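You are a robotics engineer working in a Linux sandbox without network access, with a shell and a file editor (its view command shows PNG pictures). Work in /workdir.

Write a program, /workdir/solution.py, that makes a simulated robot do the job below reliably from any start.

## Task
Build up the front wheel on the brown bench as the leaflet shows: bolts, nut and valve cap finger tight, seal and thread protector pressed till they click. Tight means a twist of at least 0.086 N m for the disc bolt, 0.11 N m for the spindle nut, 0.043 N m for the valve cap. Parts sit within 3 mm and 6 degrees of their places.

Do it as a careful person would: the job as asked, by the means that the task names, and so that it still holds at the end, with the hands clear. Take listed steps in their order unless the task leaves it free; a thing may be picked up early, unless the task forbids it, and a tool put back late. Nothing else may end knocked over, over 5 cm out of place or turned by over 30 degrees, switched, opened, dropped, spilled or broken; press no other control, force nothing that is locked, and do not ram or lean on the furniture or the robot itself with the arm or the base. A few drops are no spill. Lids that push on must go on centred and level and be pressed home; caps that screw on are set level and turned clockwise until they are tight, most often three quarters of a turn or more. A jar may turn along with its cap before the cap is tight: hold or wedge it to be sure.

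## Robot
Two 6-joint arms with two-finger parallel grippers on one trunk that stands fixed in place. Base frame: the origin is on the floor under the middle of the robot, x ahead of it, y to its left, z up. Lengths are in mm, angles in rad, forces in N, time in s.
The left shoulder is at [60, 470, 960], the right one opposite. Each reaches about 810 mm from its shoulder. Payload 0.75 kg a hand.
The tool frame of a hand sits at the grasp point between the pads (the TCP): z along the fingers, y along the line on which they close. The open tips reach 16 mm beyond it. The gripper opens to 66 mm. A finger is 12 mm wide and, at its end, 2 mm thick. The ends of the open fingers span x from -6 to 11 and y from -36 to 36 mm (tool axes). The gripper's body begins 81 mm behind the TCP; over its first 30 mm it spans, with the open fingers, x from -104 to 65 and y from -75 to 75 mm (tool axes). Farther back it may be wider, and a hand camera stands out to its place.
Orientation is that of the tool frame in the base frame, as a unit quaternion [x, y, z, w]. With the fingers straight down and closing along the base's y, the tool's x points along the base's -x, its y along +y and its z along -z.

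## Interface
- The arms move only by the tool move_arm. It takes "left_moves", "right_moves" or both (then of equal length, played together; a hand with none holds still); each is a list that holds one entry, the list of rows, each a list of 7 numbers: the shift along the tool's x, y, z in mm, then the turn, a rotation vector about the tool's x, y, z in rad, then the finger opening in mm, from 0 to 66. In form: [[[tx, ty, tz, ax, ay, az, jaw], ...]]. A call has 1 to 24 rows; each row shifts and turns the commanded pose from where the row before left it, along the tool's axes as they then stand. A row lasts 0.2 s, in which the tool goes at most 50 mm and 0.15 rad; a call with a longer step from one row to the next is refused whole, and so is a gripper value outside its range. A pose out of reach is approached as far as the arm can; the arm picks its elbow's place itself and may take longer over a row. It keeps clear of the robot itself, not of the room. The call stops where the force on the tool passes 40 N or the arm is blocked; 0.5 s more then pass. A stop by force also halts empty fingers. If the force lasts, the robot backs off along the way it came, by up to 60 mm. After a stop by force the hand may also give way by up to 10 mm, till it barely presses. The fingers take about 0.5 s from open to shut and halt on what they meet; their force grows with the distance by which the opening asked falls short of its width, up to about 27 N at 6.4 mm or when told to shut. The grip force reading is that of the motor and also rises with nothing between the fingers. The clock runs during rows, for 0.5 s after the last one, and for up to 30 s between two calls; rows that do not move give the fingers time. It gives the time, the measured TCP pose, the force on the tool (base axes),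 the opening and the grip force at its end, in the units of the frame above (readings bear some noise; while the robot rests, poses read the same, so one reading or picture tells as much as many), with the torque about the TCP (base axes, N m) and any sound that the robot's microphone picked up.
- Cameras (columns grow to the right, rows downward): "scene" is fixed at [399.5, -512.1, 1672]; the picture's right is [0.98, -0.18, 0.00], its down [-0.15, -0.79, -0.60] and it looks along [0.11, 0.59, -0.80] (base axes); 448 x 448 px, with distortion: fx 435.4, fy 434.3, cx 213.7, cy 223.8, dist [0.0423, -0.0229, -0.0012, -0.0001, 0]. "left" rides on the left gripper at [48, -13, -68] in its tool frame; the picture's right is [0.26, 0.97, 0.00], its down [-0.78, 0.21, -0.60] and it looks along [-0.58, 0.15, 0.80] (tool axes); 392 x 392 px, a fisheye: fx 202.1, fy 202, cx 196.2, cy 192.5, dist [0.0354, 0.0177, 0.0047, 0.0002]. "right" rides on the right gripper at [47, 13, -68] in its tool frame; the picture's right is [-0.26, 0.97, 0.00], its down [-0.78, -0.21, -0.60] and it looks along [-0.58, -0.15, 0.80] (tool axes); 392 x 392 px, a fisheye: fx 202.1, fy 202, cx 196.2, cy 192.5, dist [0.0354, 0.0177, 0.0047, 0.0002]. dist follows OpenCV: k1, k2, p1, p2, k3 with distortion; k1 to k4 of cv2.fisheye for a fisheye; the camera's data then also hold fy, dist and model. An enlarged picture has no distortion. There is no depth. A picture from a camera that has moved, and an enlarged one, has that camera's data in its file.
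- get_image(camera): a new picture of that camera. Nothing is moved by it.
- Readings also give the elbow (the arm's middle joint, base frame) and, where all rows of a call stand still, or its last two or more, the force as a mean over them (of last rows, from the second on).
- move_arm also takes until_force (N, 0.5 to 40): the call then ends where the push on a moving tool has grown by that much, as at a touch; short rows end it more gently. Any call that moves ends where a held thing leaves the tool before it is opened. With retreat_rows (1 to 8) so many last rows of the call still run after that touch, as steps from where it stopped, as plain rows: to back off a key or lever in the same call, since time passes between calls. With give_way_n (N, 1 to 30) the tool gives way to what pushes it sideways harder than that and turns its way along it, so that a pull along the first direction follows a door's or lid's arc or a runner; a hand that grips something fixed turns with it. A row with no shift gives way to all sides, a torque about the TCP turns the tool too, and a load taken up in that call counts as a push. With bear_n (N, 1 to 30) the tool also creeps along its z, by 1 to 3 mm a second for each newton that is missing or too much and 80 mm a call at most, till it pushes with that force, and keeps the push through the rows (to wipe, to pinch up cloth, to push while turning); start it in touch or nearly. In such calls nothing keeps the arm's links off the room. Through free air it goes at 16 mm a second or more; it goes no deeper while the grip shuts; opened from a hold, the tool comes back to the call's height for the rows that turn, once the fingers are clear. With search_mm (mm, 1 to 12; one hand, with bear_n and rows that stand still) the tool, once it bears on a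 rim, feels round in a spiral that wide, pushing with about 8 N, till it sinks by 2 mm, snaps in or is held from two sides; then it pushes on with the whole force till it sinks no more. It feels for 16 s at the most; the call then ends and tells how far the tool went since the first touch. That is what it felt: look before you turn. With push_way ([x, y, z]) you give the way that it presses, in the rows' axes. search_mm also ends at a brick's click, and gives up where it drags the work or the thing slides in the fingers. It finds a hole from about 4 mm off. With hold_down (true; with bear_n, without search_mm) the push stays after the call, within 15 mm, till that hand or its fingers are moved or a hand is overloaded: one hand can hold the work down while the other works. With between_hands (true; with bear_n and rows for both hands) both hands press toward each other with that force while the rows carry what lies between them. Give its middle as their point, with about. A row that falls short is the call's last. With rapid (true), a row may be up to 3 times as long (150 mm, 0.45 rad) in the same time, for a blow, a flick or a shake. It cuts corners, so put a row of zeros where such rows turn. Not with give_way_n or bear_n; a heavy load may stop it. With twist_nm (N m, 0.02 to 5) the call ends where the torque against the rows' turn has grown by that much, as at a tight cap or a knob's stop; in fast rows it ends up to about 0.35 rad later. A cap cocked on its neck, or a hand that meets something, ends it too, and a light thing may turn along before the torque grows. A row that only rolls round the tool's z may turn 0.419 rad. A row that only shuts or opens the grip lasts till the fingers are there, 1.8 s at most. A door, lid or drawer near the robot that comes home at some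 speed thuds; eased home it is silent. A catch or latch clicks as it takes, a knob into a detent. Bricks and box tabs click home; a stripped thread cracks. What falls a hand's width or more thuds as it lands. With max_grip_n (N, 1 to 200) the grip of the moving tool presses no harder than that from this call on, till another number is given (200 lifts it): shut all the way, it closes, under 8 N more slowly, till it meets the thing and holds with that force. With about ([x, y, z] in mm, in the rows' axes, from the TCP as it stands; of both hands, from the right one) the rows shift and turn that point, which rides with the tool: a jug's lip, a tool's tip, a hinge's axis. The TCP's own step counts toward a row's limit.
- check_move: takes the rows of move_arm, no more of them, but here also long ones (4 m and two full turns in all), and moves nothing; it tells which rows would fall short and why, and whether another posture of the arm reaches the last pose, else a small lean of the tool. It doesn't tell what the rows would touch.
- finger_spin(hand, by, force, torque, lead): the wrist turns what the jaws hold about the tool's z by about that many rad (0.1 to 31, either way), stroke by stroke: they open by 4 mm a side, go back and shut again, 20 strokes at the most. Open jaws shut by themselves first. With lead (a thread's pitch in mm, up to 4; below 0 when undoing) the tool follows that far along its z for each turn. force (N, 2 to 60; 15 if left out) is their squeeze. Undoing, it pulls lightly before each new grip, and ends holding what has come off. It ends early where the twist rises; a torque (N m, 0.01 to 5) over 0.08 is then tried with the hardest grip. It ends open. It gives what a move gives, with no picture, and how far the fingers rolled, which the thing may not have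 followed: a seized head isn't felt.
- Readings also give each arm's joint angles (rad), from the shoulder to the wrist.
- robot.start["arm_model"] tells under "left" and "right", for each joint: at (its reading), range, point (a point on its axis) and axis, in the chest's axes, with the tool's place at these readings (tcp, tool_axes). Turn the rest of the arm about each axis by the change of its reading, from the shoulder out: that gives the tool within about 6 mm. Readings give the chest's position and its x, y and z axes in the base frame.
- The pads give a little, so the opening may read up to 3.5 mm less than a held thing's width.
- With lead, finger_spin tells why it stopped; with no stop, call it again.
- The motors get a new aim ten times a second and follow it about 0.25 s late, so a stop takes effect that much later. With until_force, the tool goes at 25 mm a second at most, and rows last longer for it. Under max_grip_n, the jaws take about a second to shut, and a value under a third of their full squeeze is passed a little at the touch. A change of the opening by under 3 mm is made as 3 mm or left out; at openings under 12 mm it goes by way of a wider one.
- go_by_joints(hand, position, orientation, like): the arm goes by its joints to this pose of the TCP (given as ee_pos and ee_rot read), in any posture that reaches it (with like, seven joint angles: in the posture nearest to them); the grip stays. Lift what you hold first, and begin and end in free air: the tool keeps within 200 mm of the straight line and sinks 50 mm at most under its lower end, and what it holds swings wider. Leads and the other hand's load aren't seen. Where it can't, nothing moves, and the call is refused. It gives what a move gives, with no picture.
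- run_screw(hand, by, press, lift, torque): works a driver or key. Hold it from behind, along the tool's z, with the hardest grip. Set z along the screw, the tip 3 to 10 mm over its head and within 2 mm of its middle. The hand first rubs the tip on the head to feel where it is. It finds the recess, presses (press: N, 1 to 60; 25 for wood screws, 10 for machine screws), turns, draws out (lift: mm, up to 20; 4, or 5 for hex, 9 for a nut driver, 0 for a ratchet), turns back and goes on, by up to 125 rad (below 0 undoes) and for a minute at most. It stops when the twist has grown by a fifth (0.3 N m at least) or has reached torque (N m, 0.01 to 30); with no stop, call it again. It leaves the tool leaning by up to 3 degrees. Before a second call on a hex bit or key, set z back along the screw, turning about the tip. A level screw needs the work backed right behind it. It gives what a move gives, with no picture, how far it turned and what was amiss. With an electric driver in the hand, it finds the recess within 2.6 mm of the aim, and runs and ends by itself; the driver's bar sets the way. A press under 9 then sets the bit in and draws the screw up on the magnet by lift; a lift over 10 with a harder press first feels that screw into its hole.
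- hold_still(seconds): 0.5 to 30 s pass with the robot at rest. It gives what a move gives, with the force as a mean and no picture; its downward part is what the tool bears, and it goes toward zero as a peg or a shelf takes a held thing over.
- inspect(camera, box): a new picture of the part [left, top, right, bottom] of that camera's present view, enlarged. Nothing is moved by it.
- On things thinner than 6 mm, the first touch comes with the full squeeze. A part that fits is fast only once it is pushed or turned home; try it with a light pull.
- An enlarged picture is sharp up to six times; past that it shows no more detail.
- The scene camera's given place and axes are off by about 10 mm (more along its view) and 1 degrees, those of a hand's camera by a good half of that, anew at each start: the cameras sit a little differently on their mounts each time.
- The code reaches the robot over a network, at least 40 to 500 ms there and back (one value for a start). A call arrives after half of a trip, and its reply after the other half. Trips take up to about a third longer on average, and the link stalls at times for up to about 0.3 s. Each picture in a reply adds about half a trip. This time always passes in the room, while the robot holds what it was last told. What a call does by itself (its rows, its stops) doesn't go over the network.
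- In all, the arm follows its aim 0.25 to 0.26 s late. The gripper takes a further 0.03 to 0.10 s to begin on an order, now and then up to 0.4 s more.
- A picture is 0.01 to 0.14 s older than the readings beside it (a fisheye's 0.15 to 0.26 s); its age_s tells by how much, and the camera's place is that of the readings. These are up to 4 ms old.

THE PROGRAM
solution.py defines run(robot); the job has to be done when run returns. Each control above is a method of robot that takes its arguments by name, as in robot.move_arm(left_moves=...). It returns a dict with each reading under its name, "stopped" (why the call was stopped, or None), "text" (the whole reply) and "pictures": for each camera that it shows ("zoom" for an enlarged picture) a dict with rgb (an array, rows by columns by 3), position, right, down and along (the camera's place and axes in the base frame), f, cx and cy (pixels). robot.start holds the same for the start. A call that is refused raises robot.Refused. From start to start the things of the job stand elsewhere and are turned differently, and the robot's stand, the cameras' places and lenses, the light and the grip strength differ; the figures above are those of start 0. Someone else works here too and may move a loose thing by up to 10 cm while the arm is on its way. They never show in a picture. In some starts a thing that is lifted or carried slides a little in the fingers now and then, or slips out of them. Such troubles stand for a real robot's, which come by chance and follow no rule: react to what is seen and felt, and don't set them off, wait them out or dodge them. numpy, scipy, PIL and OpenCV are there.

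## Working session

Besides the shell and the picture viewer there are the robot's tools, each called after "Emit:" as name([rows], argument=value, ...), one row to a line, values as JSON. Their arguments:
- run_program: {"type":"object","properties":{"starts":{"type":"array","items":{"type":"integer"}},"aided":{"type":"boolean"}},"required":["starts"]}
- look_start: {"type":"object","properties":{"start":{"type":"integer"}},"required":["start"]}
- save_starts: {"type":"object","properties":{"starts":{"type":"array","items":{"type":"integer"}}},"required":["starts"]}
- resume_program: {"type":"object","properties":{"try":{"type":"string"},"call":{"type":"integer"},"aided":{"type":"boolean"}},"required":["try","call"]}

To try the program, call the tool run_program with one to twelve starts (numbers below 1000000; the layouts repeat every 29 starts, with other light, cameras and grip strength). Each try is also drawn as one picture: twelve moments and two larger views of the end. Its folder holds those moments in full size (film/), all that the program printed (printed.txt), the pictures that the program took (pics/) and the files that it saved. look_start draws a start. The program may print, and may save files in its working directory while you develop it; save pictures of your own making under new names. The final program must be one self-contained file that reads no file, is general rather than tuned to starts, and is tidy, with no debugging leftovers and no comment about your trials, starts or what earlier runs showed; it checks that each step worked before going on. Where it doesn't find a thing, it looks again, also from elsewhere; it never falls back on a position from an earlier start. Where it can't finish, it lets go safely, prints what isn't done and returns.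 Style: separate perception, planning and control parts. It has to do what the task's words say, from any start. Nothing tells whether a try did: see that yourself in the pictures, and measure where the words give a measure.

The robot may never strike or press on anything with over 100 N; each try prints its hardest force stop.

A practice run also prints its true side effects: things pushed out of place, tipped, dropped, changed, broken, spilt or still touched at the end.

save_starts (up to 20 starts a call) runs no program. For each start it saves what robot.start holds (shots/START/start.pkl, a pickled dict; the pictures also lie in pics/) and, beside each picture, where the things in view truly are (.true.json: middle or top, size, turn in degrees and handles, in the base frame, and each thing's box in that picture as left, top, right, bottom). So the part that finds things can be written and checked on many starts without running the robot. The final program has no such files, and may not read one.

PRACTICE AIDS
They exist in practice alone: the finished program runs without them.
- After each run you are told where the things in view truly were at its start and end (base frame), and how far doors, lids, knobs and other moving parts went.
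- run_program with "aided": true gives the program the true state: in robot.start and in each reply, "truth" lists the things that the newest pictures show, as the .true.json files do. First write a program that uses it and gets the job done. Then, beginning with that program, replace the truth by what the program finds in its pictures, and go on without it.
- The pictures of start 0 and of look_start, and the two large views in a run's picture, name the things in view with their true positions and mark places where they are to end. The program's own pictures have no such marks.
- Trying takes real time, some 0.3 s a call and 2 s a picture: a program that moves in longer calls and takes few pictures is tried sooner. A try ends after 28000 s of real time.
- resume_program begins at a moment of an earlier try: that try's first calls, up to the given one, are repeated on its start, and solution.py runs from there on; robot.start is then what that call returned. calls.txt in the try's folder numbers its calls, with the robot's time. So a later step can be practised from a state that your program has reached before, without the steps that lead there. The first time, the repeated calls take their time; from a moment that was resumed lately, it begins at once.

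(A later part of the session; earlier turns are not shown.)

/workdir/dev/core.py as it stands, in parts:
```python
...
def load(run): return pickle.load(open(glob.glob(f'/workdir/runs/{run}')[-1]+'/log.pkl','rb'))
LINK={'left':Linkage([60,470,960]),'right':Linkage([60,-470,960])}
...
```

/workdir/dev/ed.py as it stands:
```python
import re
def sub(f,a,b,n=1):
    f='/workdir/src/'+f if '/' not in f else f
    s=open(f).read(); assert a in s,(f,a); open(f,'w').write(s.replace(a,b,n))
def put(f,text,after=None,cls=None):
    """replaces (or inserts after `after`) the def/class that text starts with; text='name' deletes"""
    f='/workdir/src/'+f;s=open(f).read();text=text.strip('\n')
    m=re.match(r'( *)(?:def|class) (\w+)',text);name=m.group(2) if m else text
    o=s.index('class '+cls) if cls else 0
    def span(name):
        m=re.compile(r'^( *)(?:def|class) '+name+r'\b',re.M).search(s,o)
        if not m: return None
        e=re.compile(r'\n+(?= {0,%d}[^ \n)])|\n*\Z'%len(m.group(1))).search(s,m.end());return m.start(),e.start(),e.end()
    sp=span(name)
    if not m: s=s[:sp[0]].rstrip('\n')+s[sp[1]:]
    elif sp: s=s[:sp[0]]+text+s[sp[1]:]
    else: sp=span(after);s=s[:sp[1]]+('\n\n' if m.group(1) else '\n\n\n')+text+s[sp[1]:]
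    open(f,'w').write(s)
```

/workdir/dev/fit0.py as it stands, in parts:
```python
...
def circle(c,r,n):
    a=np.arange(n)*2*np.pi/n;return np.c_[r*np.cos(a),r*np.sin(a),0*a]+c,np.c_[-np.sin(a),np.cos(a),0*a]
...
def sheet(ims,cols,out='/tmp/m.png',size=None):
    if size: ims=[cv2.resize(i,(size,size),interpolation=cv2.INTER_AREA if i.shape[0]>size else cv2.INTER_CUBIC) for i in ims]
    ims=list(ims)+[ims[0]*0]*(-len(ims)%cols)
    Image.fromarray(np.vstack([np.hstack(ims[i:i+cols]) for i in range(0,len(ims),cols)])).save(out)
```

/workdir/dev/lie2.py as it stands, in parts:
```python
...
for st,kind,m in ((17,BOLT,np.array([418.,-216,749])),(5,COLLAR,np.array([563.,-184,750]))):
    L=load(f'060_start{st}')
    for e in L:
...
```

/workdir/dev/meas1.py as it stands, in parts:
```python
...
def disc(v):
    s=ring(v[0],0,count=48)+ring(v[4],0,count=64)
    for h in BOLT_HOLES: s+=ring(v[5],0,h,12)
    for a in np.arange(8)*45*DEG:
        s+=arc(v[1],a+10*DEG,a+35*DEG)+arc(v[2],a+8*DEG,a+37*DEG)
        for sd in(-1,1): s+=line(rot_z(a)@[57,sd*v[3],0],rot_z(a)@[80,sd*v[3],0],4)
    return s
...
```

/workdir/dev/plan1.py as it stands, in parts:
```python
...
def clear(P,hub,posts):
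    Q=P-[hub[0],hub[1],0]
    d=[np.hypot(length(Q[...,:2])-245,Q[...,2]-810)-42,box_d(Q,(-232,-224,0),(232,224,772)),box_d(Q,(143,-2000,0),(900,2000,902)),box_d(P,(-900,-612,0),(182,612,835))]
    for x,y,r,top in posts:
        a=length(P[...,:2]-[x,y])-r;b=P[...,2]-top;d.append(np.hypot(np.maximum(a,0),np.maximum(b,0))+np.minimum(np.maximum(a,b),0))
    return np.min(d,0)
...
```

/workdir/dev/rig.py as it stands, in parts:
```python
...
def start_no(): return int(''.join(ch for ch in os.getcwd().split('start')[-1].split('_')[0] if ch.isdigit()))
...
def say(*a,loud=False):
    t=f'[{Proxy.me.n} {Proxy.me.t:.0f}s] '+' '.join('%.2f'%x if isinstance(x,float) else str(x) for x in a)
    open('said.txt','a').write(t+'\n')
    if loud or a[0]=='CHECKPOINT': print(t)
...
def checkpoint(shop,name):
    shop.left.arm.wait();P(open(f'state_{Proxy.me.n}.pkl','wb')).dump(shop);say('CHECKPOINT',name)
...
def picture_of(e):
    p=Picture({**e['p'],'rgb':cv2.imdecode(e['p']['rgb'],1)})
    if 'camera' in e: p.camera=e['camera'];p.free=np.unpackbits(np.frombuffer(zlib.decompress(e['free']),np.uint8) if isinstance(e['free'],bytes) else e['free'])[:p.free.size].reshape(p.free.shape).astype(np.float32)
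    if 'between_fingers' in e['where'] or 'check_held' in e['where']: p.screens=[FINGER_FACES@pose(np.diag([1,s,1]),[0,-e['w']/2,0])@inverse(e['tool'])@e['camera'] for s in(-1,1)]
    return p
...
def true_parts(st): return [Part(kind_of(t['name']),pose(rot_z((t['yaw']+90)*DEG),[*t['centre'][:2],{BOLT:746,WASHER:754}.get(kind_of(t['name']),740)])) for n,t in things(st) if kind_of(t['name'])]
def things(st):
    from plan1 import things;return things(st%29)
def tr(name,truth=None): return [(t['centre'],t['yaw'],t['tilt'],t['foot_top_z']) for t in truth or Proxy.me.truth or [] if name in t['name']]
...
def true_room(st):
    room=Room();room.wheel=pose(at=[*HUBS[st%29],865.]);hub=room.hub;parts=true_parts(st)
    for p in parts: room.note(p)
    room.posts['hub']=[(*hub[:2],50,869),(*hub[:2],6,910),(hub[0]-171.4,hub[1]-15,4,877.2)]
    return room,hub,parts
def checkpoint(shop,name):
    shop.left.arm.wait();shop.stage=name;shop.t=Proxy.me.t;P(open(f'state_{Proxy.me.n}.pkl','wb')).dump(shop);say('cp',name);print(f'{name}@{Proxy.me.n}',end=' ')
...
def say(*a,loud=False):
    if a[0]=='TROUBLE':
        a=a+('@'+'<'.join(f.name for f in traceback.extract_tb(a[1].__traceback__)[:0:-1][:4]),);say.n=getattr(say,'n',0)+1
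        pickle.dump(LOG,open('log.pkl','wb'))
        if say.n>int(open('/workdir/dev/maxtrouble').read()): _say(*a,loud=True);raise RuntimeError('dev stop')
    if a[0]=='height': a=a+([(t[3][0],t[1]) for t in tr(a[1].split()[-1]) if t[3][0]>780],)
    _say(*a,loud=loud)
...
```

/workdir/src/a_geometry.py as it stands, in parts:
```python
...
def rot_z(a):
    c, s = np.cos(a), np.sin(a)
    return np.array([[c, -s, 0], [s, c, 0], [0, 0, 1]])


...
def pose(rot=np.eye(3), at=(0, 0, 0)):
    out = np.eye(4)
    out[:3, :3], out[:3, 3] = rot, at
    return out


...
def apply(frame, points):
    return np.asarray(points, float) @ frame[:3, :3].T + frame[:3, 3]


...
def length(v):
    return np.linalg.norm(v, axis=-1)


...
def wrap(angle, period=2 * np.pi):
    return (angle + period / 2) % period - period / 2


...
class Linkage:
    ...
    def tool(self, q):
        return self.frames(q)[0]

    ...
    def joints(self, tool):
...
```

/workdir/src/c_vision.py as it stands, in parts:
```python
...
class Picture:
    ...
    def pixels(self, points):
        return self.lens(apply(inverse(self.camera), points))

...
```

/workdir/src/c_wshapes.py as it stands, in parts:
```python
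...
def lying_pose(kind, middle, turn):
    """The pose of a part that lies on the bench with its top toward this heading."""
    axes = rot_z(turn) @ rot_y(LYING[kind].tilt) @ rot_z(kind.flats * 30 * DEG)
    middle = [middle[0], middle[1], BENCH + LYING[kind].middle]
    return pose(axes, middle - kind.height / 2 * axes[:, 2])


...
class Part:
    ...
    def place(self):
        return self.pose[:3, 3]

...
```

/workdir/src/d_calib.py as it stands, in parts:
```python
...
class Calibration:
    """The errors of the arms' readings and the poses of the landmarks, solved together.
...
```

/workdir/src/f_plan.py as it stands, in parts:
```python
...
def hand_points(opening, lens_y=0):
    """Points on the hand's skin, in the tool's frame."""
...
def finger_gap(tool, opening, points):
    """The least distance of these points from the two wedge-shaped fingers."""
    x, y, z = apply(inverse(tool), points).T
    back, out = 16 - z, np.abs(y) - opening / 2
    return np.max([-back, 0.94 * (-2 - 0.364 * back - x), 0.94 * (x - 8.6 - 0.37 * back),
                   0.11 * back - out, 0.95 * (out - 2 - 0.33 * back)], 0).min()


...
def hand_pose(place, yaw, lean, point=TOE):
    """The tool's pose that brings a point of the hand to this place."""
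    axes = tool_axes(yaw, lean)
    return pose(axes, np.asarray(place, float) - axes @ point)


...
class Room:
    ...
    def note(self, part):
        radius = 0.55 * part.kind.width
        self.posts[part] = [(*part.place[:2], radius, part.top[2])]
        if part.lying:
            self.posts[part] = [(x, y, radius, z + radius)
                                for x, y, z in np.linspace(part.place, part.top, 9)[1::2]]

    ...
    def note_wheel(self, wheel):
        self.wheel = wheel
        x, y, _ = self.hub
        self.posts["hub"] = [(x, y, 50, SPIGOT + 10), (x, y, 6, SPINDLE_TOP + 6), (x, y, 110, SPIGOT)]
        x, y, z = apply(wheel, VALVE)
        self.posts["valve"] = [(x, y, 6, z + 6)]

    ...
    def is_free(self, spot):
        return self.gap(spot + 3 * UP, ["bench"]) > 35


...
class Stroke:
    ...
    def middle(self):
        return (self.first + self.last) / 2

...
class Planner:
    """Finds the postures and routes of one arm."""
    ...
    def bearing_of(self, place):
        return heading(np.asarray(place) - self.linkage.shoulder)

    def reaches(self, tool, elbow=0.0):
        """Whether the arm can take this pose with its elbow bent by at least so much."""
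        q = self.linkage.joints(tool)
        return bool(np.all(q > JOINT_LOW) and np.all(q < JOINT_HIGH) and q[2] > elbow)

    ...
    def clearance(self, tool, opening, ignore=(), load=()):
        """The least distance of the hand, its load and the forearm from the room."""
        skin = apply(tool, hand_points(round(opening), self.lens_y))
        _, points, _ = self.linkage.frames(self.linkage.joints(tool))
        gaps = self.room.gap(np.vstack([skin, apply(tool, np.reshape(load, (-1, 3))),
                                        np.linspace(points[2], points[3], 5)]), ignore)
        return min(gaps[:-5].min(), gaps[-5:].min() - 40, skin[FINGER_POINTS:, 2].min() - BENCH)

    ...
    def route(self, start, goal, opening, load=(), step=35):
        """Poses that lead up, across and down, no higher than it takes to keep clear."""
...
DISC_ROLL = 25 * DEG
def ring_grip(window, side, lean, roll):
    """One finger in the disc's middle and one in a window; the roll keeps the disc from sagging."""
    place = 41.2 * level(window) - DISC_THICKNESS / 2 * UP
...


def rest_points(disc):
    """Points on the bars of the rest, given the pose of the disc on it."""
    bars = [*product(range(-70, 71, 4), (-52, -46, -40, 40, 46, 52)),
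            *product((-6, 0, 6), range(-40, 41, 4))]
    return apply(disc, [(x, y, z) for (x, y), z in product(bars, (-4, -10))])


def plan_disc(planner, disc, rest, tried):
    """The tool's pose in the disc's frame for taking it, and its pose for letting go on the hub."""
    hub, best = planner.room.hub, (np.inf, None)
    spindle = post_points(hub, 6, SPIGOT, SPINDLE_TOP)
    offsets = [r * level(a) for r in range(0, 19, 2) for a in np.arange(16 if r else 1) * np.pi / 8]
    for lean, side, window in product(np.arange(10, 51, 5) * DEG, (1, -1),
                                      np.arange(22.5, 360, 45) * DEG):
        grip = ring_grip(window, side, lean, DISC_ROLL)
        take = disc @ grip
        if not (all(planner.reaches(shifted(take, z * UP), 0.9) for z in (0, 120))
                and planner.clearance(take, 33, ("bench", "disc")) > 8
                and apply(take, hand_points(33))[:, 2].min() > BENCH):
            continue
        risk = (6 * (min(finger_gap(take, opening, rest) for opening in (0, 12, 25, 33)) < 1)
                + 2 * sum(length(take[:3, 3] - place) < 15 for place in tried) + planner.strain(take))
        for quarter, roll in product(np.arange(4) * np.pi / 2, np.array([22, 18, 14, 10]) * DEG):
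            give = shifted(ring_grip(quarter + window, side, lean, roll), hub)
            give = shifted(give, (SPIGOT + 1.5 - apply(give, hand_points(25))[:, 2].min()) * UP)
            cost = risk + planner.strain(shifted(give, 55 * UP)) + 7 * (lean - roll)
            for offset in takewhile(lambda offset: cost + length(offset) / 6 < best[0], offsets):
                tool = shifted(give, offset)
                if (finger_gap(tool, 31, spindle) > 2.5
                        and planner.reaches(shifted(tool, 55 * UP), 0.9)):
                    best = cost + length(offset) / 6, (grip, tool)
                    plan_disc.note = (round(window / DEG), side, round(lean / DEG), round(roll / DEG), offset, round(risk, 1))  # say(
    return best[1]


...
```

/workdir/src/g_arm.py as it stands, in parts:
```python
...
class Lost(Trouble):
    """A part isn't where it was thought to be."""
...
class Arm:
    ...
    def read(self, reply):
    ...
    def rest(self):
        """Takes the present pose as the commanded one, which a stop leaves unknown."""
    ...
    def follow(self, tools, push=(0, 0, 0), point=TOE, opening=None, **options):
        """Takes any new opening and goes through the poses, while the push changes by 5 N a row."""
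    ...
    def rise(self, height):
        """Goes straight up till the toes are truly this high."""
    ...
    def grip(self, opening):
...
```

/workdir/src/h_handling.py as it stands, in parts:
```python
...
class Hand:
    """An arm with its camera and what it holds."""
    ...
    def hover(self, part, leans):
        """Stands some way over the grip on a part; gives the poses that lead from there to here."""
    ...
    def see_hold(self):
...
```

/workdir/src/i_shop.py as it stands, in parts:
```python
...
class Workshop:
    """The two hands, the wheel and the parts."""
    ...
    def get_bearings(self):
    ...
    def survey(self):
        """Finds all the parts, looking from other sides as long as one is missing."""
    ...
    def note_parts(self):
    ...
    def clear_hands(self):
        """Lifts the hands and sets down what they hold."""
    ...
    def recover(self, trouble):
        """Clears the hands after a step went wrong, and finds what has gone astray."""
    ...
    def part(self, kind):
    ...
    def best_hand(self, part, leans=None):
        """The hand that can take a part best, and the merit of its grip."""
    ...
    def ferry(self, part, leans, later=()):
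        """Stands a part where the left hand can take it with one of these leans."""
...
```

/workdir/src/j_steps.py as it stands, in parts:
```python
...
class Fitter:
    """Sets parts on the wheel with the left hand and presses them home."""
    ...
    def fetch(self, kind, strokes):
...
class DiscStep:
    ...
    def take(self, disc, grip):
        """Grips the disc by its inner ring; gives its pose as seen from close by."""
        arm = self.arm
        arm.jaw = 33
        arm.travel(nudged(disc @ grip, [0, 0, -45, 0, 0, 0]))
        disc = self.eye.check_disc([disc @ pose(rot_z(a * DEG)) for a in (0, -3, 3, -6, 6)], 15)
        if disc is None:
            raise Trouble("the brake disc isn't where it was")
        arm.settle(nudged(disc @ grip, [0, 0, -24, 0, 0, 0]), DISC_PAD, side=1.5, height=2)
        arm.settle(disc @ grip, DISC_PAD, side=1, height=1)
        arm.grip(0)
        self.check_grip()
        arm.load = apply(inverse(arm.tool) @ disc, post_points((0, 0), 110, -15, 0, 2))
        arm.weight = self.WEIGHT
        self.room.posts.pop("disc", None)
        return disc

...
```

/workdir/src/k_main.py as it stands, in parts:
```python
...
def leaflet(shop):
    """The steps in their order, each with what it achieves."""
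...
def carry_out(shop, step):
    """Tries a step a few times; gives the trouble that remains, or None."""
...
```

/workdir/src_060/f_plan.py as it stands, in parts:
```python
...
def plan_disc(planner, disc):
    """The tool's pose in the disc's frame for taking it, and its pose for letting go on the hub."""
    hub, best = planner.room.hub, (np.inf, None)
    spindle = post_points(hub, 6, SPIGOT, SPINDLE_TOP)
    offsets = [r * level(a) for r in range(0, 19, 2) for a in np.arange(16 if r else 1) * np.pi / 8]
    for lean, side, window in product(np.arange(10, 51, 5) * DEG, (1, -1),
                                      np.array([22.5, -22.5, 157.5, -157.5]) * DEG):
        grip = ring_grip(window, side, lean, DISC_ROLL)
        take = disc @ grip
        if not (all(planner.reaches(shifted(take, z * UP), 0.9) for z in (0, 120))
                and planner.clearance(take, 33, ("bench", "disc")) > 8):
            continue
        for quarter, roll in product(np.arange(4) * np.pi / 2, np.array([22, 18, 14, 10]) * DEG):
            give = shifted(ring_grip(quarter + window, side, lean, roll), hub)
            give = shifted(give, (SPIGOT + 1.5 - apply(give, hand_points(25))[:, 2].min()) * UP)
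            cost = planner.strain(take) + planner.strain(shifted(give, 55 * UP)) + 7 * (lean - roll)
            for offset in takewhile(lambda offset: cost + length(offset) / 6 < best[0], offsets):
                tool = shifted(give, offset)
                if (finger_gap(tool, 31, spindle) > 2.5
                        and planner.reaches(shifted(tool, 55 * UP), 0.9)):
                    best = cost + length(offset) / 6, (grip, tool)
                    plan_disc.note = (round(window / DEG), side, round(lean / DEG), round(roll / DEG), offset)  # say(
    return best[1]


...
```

```bash
cd /workdir/dev; python3 - <<'EOF'
from ed import *
sub('f_plan.py','''("bench", "disc")) > 8
                and apply(take, hand_points(33))[:, 2].min() > BENCH):
            continue
        risk = (6 * (min(finger_gap(take, opening, rest) for opening in (0, 12, 25, 33)) < 1)
''','''("bench", "disc")) > 8):
            continue
        risk = (6 * (min(finger_gap(take, opening, rest) for opening in (0, 12, 25, 33)) < 1)
                + 2 * max(0, BENCH - 2 - apply(take, hand_points(33))[:, 2].min())
''')
EOF
python3 - <<'EOF'
from rig import *
def f(st,disc=None):
    room,hub,parts=true_room(st);room.note_wheel(room.wheel)
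    t=[t for n,t in things(st) if t['name'].endswith('brake disc')][0]
    d0=pose(rot_z(wrap(t['yaw']*DEG,np.pi/2)),[*t['centre'][:2],DISC_REST]);disc=d0 if disc is None else disc
    for p in parts:
        if p.kind in(TUBE,BEARING,SEAL): room.posts.pop(p)
    t0=time.time();pl=plan_disc(Planner(LINK['left'],room),disc,rest_points(d0),[])
    print(st,pl and (plan_disc.note[:4],round(length(plan_disc.note[4])),float(plan_disc.note[5]),round(float(apply(disc@pl[0],hand_points(33))[:,2].min()),1)),round(time.time()-t0,1),end=' | ')
for st in range(29): f(st)
for e in load('060_start13'):
    if e['kind']=='pic' and e['n'] in (657,776): print();f(13,e['camera']@e['fits'][0][3])
EOF
```

```text
0 ((248, 1, 50, 22), 2, 7.2, 738.9) 5.3 | 1 ((158, -1, 10, 14), 8, 0.7, 739.7) 0.3 | 2 ((158, -1, 15, 18), 10, 0.7, 739.3) 1.0 | 3 ((158, -1, 40, 22), 8, 1.0, 738.6) 4.6 | 4 ((158, -1, 25, 14), 6, 0.9, 738.7) 2.3 | 5 ((202, 1, 10, 22), 14, 0.7, 739.7) 0.3 | 6 ((158, -1, 10, 10), 4, 0.7, 739.7) 0.2 | 7 ((158, -1, 10, 10), 4, 0.7, 739.7) 0.2 | 8 ((158, -1, 10, 10), 4, 0.7, 739.7) 0.2 | 9 ((158, -1, 10, 18), 10, 0.5, 739.7) 0.2 | 10 ((158, -1, 50, 22), 2, 7.2, 738.9) 3.7 | 11 ((158, -1, 25, 14), 6, 0.8, 738.7) 3.1 | 12 ((158, -1, 25, 14), 6, 0.8, 738.7) 3.0 | 13 ((158, -1, 30, 10), 2, 1.0, 738.6) 4.3 | 14 ((158, -1, 15, 18), 10, 0.6, 739.3) 1.2 | 15 ((158, -1, 30, 10), 2, 0.9, 738.6) 3.3 | 16 ((158, -1, 40, 22), 6, 1.1, 738.6) 4.8 | 17 ((158, -1, 40, 22), 6, 1.1, 738.6) 5.1 | 18 ((158, -1, 25, 14), 6, 0.9, 738.7) 2.6 | 19 ((158, -1, 10, 18), 12, 0.6, 739.7) 0.3 | 20 ((158, -1, 15, 18), 10, 0.7, 739.3) 1.5 | 21 ((158, -1, 10, 10), 4, 0.6, 739.7) 0.3 | 22 ((158, -1, 10, 10), 4, 0.7, 739.7) 0.3 | 23 ((158, -1, 10, 10), 4, 0.7, 739.7) 0.2 | 24 ((158, -1, 30, 10), 2, 0.9, 738.6) 3.9 | 25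 ((158, -1, 10, 10), 4, 0.7, 739.7) 0.3 | 26 ((158, -1, 10, 10), 4, 0.7, 739.7) 0.3 | 27 ((158, -1, 40, 22), 6, 1.0, 738.6) 4.2 | 28 ((158, -1, 30, 10), 2, 0.8, 738.6) 2.6 | 
13 ((202, -1, 40, 22), 6, 1.0, 738.0) 2.1 | 
13 ((248, 1, 30, 18), 8, 0.7, 739.0) 2.6 | 
```

```bash
cd /workdir/dev; python3 - <<'EOF'
from ed import *
sub('f_plan.py','6 * (min(finger_gap(take, opening, rest) for opening in (0, 12, 25, 33)) < 1)','sum(max(0, 1 - finger_gap(take, opening, rest)) for opening in (0, 12, 25, 33))')
from rig import *
R=rest_points(np.eye(4))
for w in(157.5,202.5,247.5,112.5):
    for side in(1,-1): print(w,side,[[round(float(finger_gap(ring_grip(w*DEG,side,l*DEG,DISC_ROLL),o,R)),1) for o in(0,12,25,33)] for l in(10,30,50)])
EOF
grep -h " plan " ../runs/05*_start0/said.txt ../runs/04*_start0/said.txt | head -3
```

```text
157.5 1 [[12.1, 7.7, 4.2, 0.7], [7.9, 3.9, 0.2, -2.6], [-0.9, -2.0, -4.3, -4.7]]
157.5 -1 [[12.2, 10.9, 6.0, 3.1], [10.8, 9.0, 8.1, 5.3], [2.4, 0.4, -1.7, -3.6]]
202.5 1 [[12.2, 10.9, 6.0, 3.1], [10.8, 9.0, 8.1, 5.3], [2.4, 0.4, -1.7, -3.6]]
202.5 -1 [[12.1, 7.7, 4.2, 0.7], [7.9, 3.9, 0.2, -2.6], [-0.9, -2.0, -4.3, -4.7]]
247.5 1 [[-1.4, -2.0, -2.0, -2.2], [-1.8, -1.3, -2.2, -1.4], [-1.6, -1.0, -1.7, -1.6]]
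247.5 -1 [[-0.9, -2.0, -2.0, -3.0], [-1.2, -2.5, -2.7, -2.8], [-2.6, -3.2, -3.0, -3.2]]
112.5 1 [[-0.9, -2.0, -2.0, -3.0], [-1.2, -2.5, -2.7, -2.8], [-2.6, -3.2, -3.0, -3.2]]
112.5 -1 [[-1.4, -2.0, -2.0, -2.2], [-1.8, -1.3, -2.2, -1.4], [-1.6, -1.0, -1.7, -1.6]]
```

```bash
cd /workdir/dev; python3 - <<'EOF'
from ed import *
sub('f_plan.py','for opening in (0, 12, 25, 33))','for opening in (0, 8, 16, 27))')
from rig import *
for st in (0,10,17):
    room,hub,parts=true_room(st);room.note_wheel(room.wheel)
    t=[t for n,t in things(st) if t['name'].endswith('brake disc')][0]
    d0=pose(rot_z(wrap(t['yaw']*DEG,np.pi/2)),[*t['centre'][:2],DISC_REST])
    plan_disc(Planner(LINK['left'],room),d0,rest_points(d0),[]);print(plan_disc.note)
ims=[]
for st in(13,9,17):
  e=[e for e in load(f'060_start{st}') if e['kind']=='pic' and 'check_disc' in e['where'] and e['fits'] and e['fits'][0][4]>.6][0]
  p=picture_of(e);D=e['camera']@e['fits'][0][3];im=cv2.resize(p.rgb,None,fx=2,fy=2)
  for u in p.pixels(rest_points(D)[::2]): cv2.circle(im,tuple((2*u).astype(int)),1,(0,255,0),-1)
  ims.append(im[180:600,180:600])
sheet(ims,3,size=330)
EOF
```

```text
(158, -1, 45, 22, array([-7.07,  7.07,  0.  ]), np.float64(1.4))
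(158, -1, 45, 22, array([-7.07,  7.07,  0.  ]), np.float64(1.4))
(158, -1, 40, 22, array([-4.24,  4.24,  0.  ]), np.float64(1.1))
```

View /tmp/m.png

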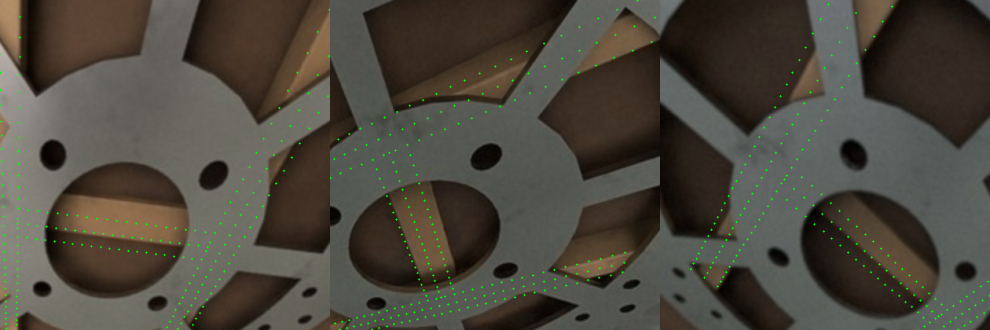

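```bash
cd /workdir/dev; sed -i 's/(-52, -46, -40, 40, 46, 52)/(-54, -48, -42, 42, 48, 54)/' ../src/f_plan.py; cat dry.py; cat ../solution.py | head -5; cat > build.py <<'EOF'
import glob,ast,re,sys
text=''
for f in sorted(glob.glob('/workdir/src/*.py')):
    text+=''.join(l for l in open(f).read().rstrip('\n').splitlines(True) if 'say(' not in l).rstrip('\n')+'\n\n\n'
text=text.rstrip('\n')+'\n'
tree=ast.parse(text)
names=[n.id for n in ast.walk(tree) if isinstance(n,ast.Name) and isinstance(n.ctx,ast.Load)]+[n.attr for n in ast.walk(tree) if isinstance(n,ast.Attribute) and isinstance(n.ctx,ast.Load)]
for n in ast.walk(tree):
    if isinstance(n,(ast.FunctionDef,ast.ClassDef)) and n.name not in names and not n.name.startswith('__') and n.name!='run': print('unused def',n.name)
    if isinstance(n,ast.Attribute) and isinstance(n.ctx,ast.Store) and n.attr not in names: print('unused attr',n.attr)
    if isinstance(n,ast.alias) and (n.asname or n.name) not in names: print('unused import',n.name)
    if isinstance(n,(ast.FunctionDef,ast.Module)):
        own=[x.id for x in ast.walk(n) if isinstance(x,ast.Name) and isinstance(x.ctx,ast.Load)]
        for x in ast.walk(n):
            v=x.id if isinstance(x,ast.Name) and isinstance(x.ctx,ast.Store) else x.arg if isinstance(x,ast.arg) else None
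            if v and v not in own and v not in('_','self') and (isinstance(n,ast.FunctionDef) or v not in names): print('unused',getattr(n,'name',''),v)
import builtins
stored={x.id for x in ast.walk(tree) if isinstance(x,ast.Name) and isinstance(x.ctx,ast.Store)}|{x.arg for x in ast.walk(tree) if isinstance(x,ast.arg)}|{x.name for x in ast.walk(tree) if isinstance(x,(ast.FunctionDef,ast.ClassDef,ast.ExceptHandler))}|{x.asname or x.name for x in ast.walk(tree) if isinstance(x,ast.alias)}
print('undefined',{x.id for x in ast.walk(tree) if isinstance(x,ast.Name)}-stored-set(dir(builtins)))
print('long',[i+1 for i,l in enumerate(text.splitlines()) if len(l)>104],'lines',text.count('\n'))
open(sys.argv[1] if sys.argv[1:] else '/tmp/built.py','w').write(text)
EOF
python3 build.py
```

```text
# offline check of all plans for every layout
from rig import *
class H(Hand):
    def __init__(s,side,room): s.planner=Planner(LINK[side],room);s.room=room;s.side=side
    def park(s): pass
    def hover(s,part,leans): assert s.grasp_for(part,leans).tool is not None,'hover'
    def see(s,*a): pass
    def take(s,part,leans=None):
        g=s.grasp_for(part,leans)
        if g.tool is None: raise Trouble('no grasp '+part.kind.name)
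        s.part,s.hold=part,hold_of(g.tool,part);out.append(f'{s.side[0].upper()}{s.lean/DEG:.0f}'+(f'({g.merit:.0f})' if g.merit<36 else ''));del s.room.posts[part]
    def glance_ahead(s,p): pass
    def put(s,place,turn,stand=None):
        g=s.planner.grasp(s.part.kind,place,[s.lean],turn,[stand])
        if g.tool is None: raise Trouble('no put')
        s.part.pose=pose(rot_z(yaw_of(g.tool)),place);s.part.stand=stand;s.room.note(s.part);out.append('>')
for st in map(int,sys.argv[1:]):
    room,hub,parts=true_room(st);w=Workshop.__new__(Workshop);w.room=room;room.note_wheel(room.wheel);w.parts=parts;w.disc=None;w.left,w.right=w.hands=[H(s,room) for s in LINK];w.note_parts();out=[]
    P=w.left.planner
    for k,ang in((TUBE,0),(BEARING,50),(SEAL,20),(BOLT,60),(BOLT,60),(BOLT,60),(BOLT,60),(COLLAR,0),(WASHER,0),(NUT,60),(CAP,120),(PROTECTOR,0)):
        s=P.strokes(apply(room.wheel,VALVE) if k is CAP else hub,(862,925+k.toe),k.width+9,ang*DEG);out.append(' '+k.name.split()[-1][:3]+':')
        try: p=w.part(k);parts.remove(p);parts.insert(0,p);w.fetch(k,[x.lean for x in s[:4] if x.merit>s[0].merit-.1])
        except Trouble as e: out.append('!!'+str(e))
        if p in parts: parts.remove(p)
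    print(st,''.join(out),round(time.process_time()))
import sys; sys.path.insert(0,'/workdir/dev')
from rig import *
OLD={'bearings':0,'survey':1,'tube':2,'bearing':3,'seal':4,'brought':4,'disc':5}
@guarded
def run(robot):
unused attr torque
undefined set()
long [806, 969, 2102, 2223, 2312, 2519] lines 2772
```

```bash
cd /workdir/dev; cat > mock.py <<'EOF'
# whole program against a perfect arm and eye
from rig import *
import types
out=[]
def _say(*a,loud=False):
    if a[0] in('TROUBLE','relay'): out.append('['+' '.join(str(round(x,1) if isinstance(x,float) else x) for x in a)+']')
core.say=_say
class A(Arm):
    def __init__(s,side,cal,pl):
        s.side,s.calibration,s.planner,s.linkage=side,cal,pl,pl.linkage;s.jaw,s.load,s.weight,s.sounds,s.lag,s.width=66,(),0.,[],np.zeros(6),66
        s.joints=s.linkage.joints(hand_pose(s.linkage.shoulder+[290,0,40],0,.17));s.force=s.torque=np.zeros(3);s.rest()
    def aim_for(s,q,point=None): return s.linkage.tool(q)
    def send(s,aims,**o):
        s.aim=aims[-1];s.joints=s.linkage.joints(s.aim);s.sounds.append('snap')
        p=s.hand.part;s.width=max(s.jaw,(p.kind.width if not p.kind.squeeze else 31) if p else 25 if s.jaw==0 else 0)
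    def travel(s,tool,step=35.):
        path=s.planner.route(s.goal,tool,max(s.jaw,s.width),s.load,step)
        g=min(s.planner.clearance(t,s.width,('bench','hub','valve',*[k for k in s.planner.room.posts if not isinstance(k,str)],'disc')) for t in path)
        if g<5: out.append(f'<gap {g:.0f}>')
        s.follow(path)
    def command(s,aim): s.aim=aim;s.joints=s.linkage.joints(aim);return True
    def wait(s,t=0): pass
class E:
    def look(s,*a): pass
    def check_part(s,part,*a,**k): return True
    def find_parts(s,*a): return []
    def check_held(s,k,hold): return hold
    def check_height(s,part,low,high): part.pose=pose(at=[*part.place[:2],SEATS[part.kind]]);return True
    def check_disc(s,g,r): return g[0]
    def find_disc_on_hub(s,w): return w@pose(at=3.5*UP)
_take,_put,_lay=Hand.take,Hand.put,Hand.lay
def take(s,p,l=None): _take(s,p,l);out.append(f'{s.arm.side[0].upper()}{s.lean/DEG:.0f}')
Hand.take=take;Hand.put=lambda s,*a:(_put(s,*a),out.append('>'));Hand.lay=lambda s,*a:(_lay(s,*a),out.append('_'))
Workshop.watch_wheel=lambda s:s.use(s.left);Fitter.screw=lambda s,p,st:s.arm.rise(920)
LIE={10:(467,-252,4),16:(461,-211,-44),17:(416,-213,-142),25:(351,-120,27)}
def make(st):
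    room,hub,parts=true_room(st);w=Workshop.__new__(Workshop);w.room=room;room.posts={};room.note_wheel(room.wheel);w.parts=parts;w.lost=set();w.mounted={}
    w.calibration=Calibration(LINK);w.hands=[]
    for s in LINK: a=A(s,w.calibration,Planner(LINK[s],room));a.hand=Hand(a,E());w.hands.append(a.hand)
    w.left,w.right=w.hands
    t=[t for n,t in things(st) if t['name'].endswith('brake disc')][0];w.disc=pose(rot_z(wrap(t['yaw']*DEG,np.pi/2)),[*t['centre'][:2],DISC_REST])
    if st in LIE:
        x,y,yaw=LIE[st];min(parts,key=lambda p:length(p.place[:2]-(x,y))).pose=lying_pose(BOLT,(x,y),(yaw-90)*DEG)
    w.note_parts();return w
if __name__=='__main__':
  for st in map(int,sys.argv[1:]):
    w=make(st);out.clear();t0=time.process_time()
    for n,f in leaflet(w)[2:]:
        out.append(' '+n.split()[-1][:3]+':')
        try: f()
        except Trouble as e: out.append('!!'+str(e));break
    print(st,''.join(out),round(time.process_time()-t0),flush=True)
EOF
timeout 550 python3 mock.py 10 16 1 27 > /tmp/a.txt 2>&1 & timeout 550 python3 mock.py 17 25 6 22 2>&1 | tail -20; wait; tail -20 /tmp/a.txt
```

```text
17  tub:R40>L40 bea:L45 sea:R10>L35 dis: 1:R10>L55 2:R10>L55 3:R10>L45 4:R63>L45 col:L40 was:R10>R10>L35 nut:R10>L45 cap:L20 pro:L40 44
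25  tub:R10>L15 bea:R10>L5 sea:L15 dis: 1:R20>R10>L10 2:R10>L5 3:R10>L10 4:[relay disc bolt left 7.9]L133_R63>L10 col:L10 was:L10 nut:L12>L10 cap:L5 pro:L10 50
6  tub:R10>L15 bea:R10>L20 sea:R10>L20 dis: 1:R30>R-0>L10 2:R-0>L5 3:R10>L5 4:R10>L5 col:L5 was:L10 nut:L20 cap:L17>L20 pro:L30>L20 67
22  tub:R20>L15 bea:R10>L20 sea:R10>L20 dis: 1:R10>R10>L10 2:R10>L5 3:R10>L10 4:R10>L10 col:L10 was:L10 nut:L35>L20 cap:L5 pro:L5 49
10  tub:R10>L45 bea:R10>L50 sea:R10>L45 dis: 1:R10>L55 2:R10>L50 3:R10>L50 4:[relay disc bolt right 0.7]R170_R63>R10>L50 col:R10>L45 was:L40 nut:L50 cap:R10>L15 pro:!!the thread protector isn't to be seen 34
16  tub:R10>L35 bea:R20>L30 sea:L35 dis: 1:R10>R10>L45 2:R10>L35 3:R10>L35 4:[relay disc bolt right 2.5]R-123_R63>L35 col:L35 was:L30 nut:R30>L40 cap:R10>L10 pro:L35 49
1  tub:R10>L20 bea:R10>L10 sea:R10>L10 dis: 1:R-0>L15 2:R10>L15 3:R10>L15 4:R10>L15 col:L10 was:L15 nut:L47>R10>L15 cap:L5 pro:L20 49
27  tub:R10>L40 bea:R30>L40 sea:L35 dis: 1:R20>R10>L50 2:R10>L50 3:R10>L40 4:R10>L35 col:L35 was:L40 nut:!!no free way to the spindle nut 31
```

```bash
cd /workdir/dev; cat > exp_lie.py <<'EOF'
import sys; sys.path.insert(0,'/workdir/dev')
from rig import *
def topple(shop,kind,rng):
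    part=shop.part(kind);ls=np.array([-15,-5,5])*DEG if kind is not WASHER else LEANS
    hand,m=shop.best_hand(part,ls)
    if m<0: return False
    shop.use(hand).take(part,ls);arm=hand.arm
    lean=55*DEG if kind is not WASHER else hand.lean
    for _ in range(3000):
        spot=shop.room.hub*[1,1,0]+[rng.uniform(-270,-120),rng.uniform(-420,300),BENCH]
        tool=hand_pose(spot+(18+.4*max(kind.toe,0))*UP,hand.planner.bearing_of(spot)+rng.uniform(-1.5,1.5),lean)
        if shop.room.is_free(spot) and hand.planner.reaches(tool,.8) and hand.planner.clearance(tool,45,load=arm.load)>8: break
    arm.travel(tool);arm.grip(45);hand.part=None;arm.load=();arm.wait(2)
    shop.recover(Lost(part,'here'));say('truth',tr(kind.name.split()[-1]))
    return True
@guarded
def run(robot):
    shop=Workshop(robot);shop.get_bearings();st=start_no()%29;rng=np.random.default_rng(start_no())
    def trial(kind):
        t=carry_out(shop,lambda:shop.fetch(kind,LEANS));print(kind.name,'->',t or 'ok',end='; ')
        if t is None: shop.left.see_hold()
    if st in(10,16,17,25):
        shop.survey();checkpoint(shop,1);print([(p.kind.name,p.middle.round()) for p in shop.parts if p.lying],len(shop.parts))
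        if st==10: shop.ferry(shop.part(TUBE),LEANS)
        for p in list(shop.parts):
            if p.kind is BOLT and not p.lying: shop.parts.remove(p)
        return trial(BOLT)
    shop.parts=true_parts(st);t=[t for n,t in things(st) if t['name'].endswith('brake disc')][0];shop.disc=pose(at=[*t['centre'][:2],DISC_REST]);shop.note_parts()
    K=[TUBE,COLLAR,CAP,TUBE,PROTECTOR,WASHER];k=start_no()%6;done=[]
    for kind in K[k:]+K[:k]:
        if robot.t>620 or kind in done: continue
        done.append(kind)
        try:
            if topple(shop,kind,rng): 
                part=shop.part(kind);print('lying' if part.lying else 'upright',end=' ')
                if kind is WASHER: trial(kind);shop.clear_hands()
                elif part.lying:
                    t=carry_out(shop,lambda:shop.ferry(part,LEANS));shop.use(shop.left).hover(part,LEANS);print(kind.name,t or 'raised',shop.left.eye.check_part(part,5),tr(kind.name.split()[-1]),end='; ')
        except Trouble as e: print(kind.name,'FAIL',e,end='; ');shop.lost.clear();shop.clear_hands()
EOF
cp exp_lie.py ../solution.py; echo 5 > maxtrouble
```

```text
(no output)
```

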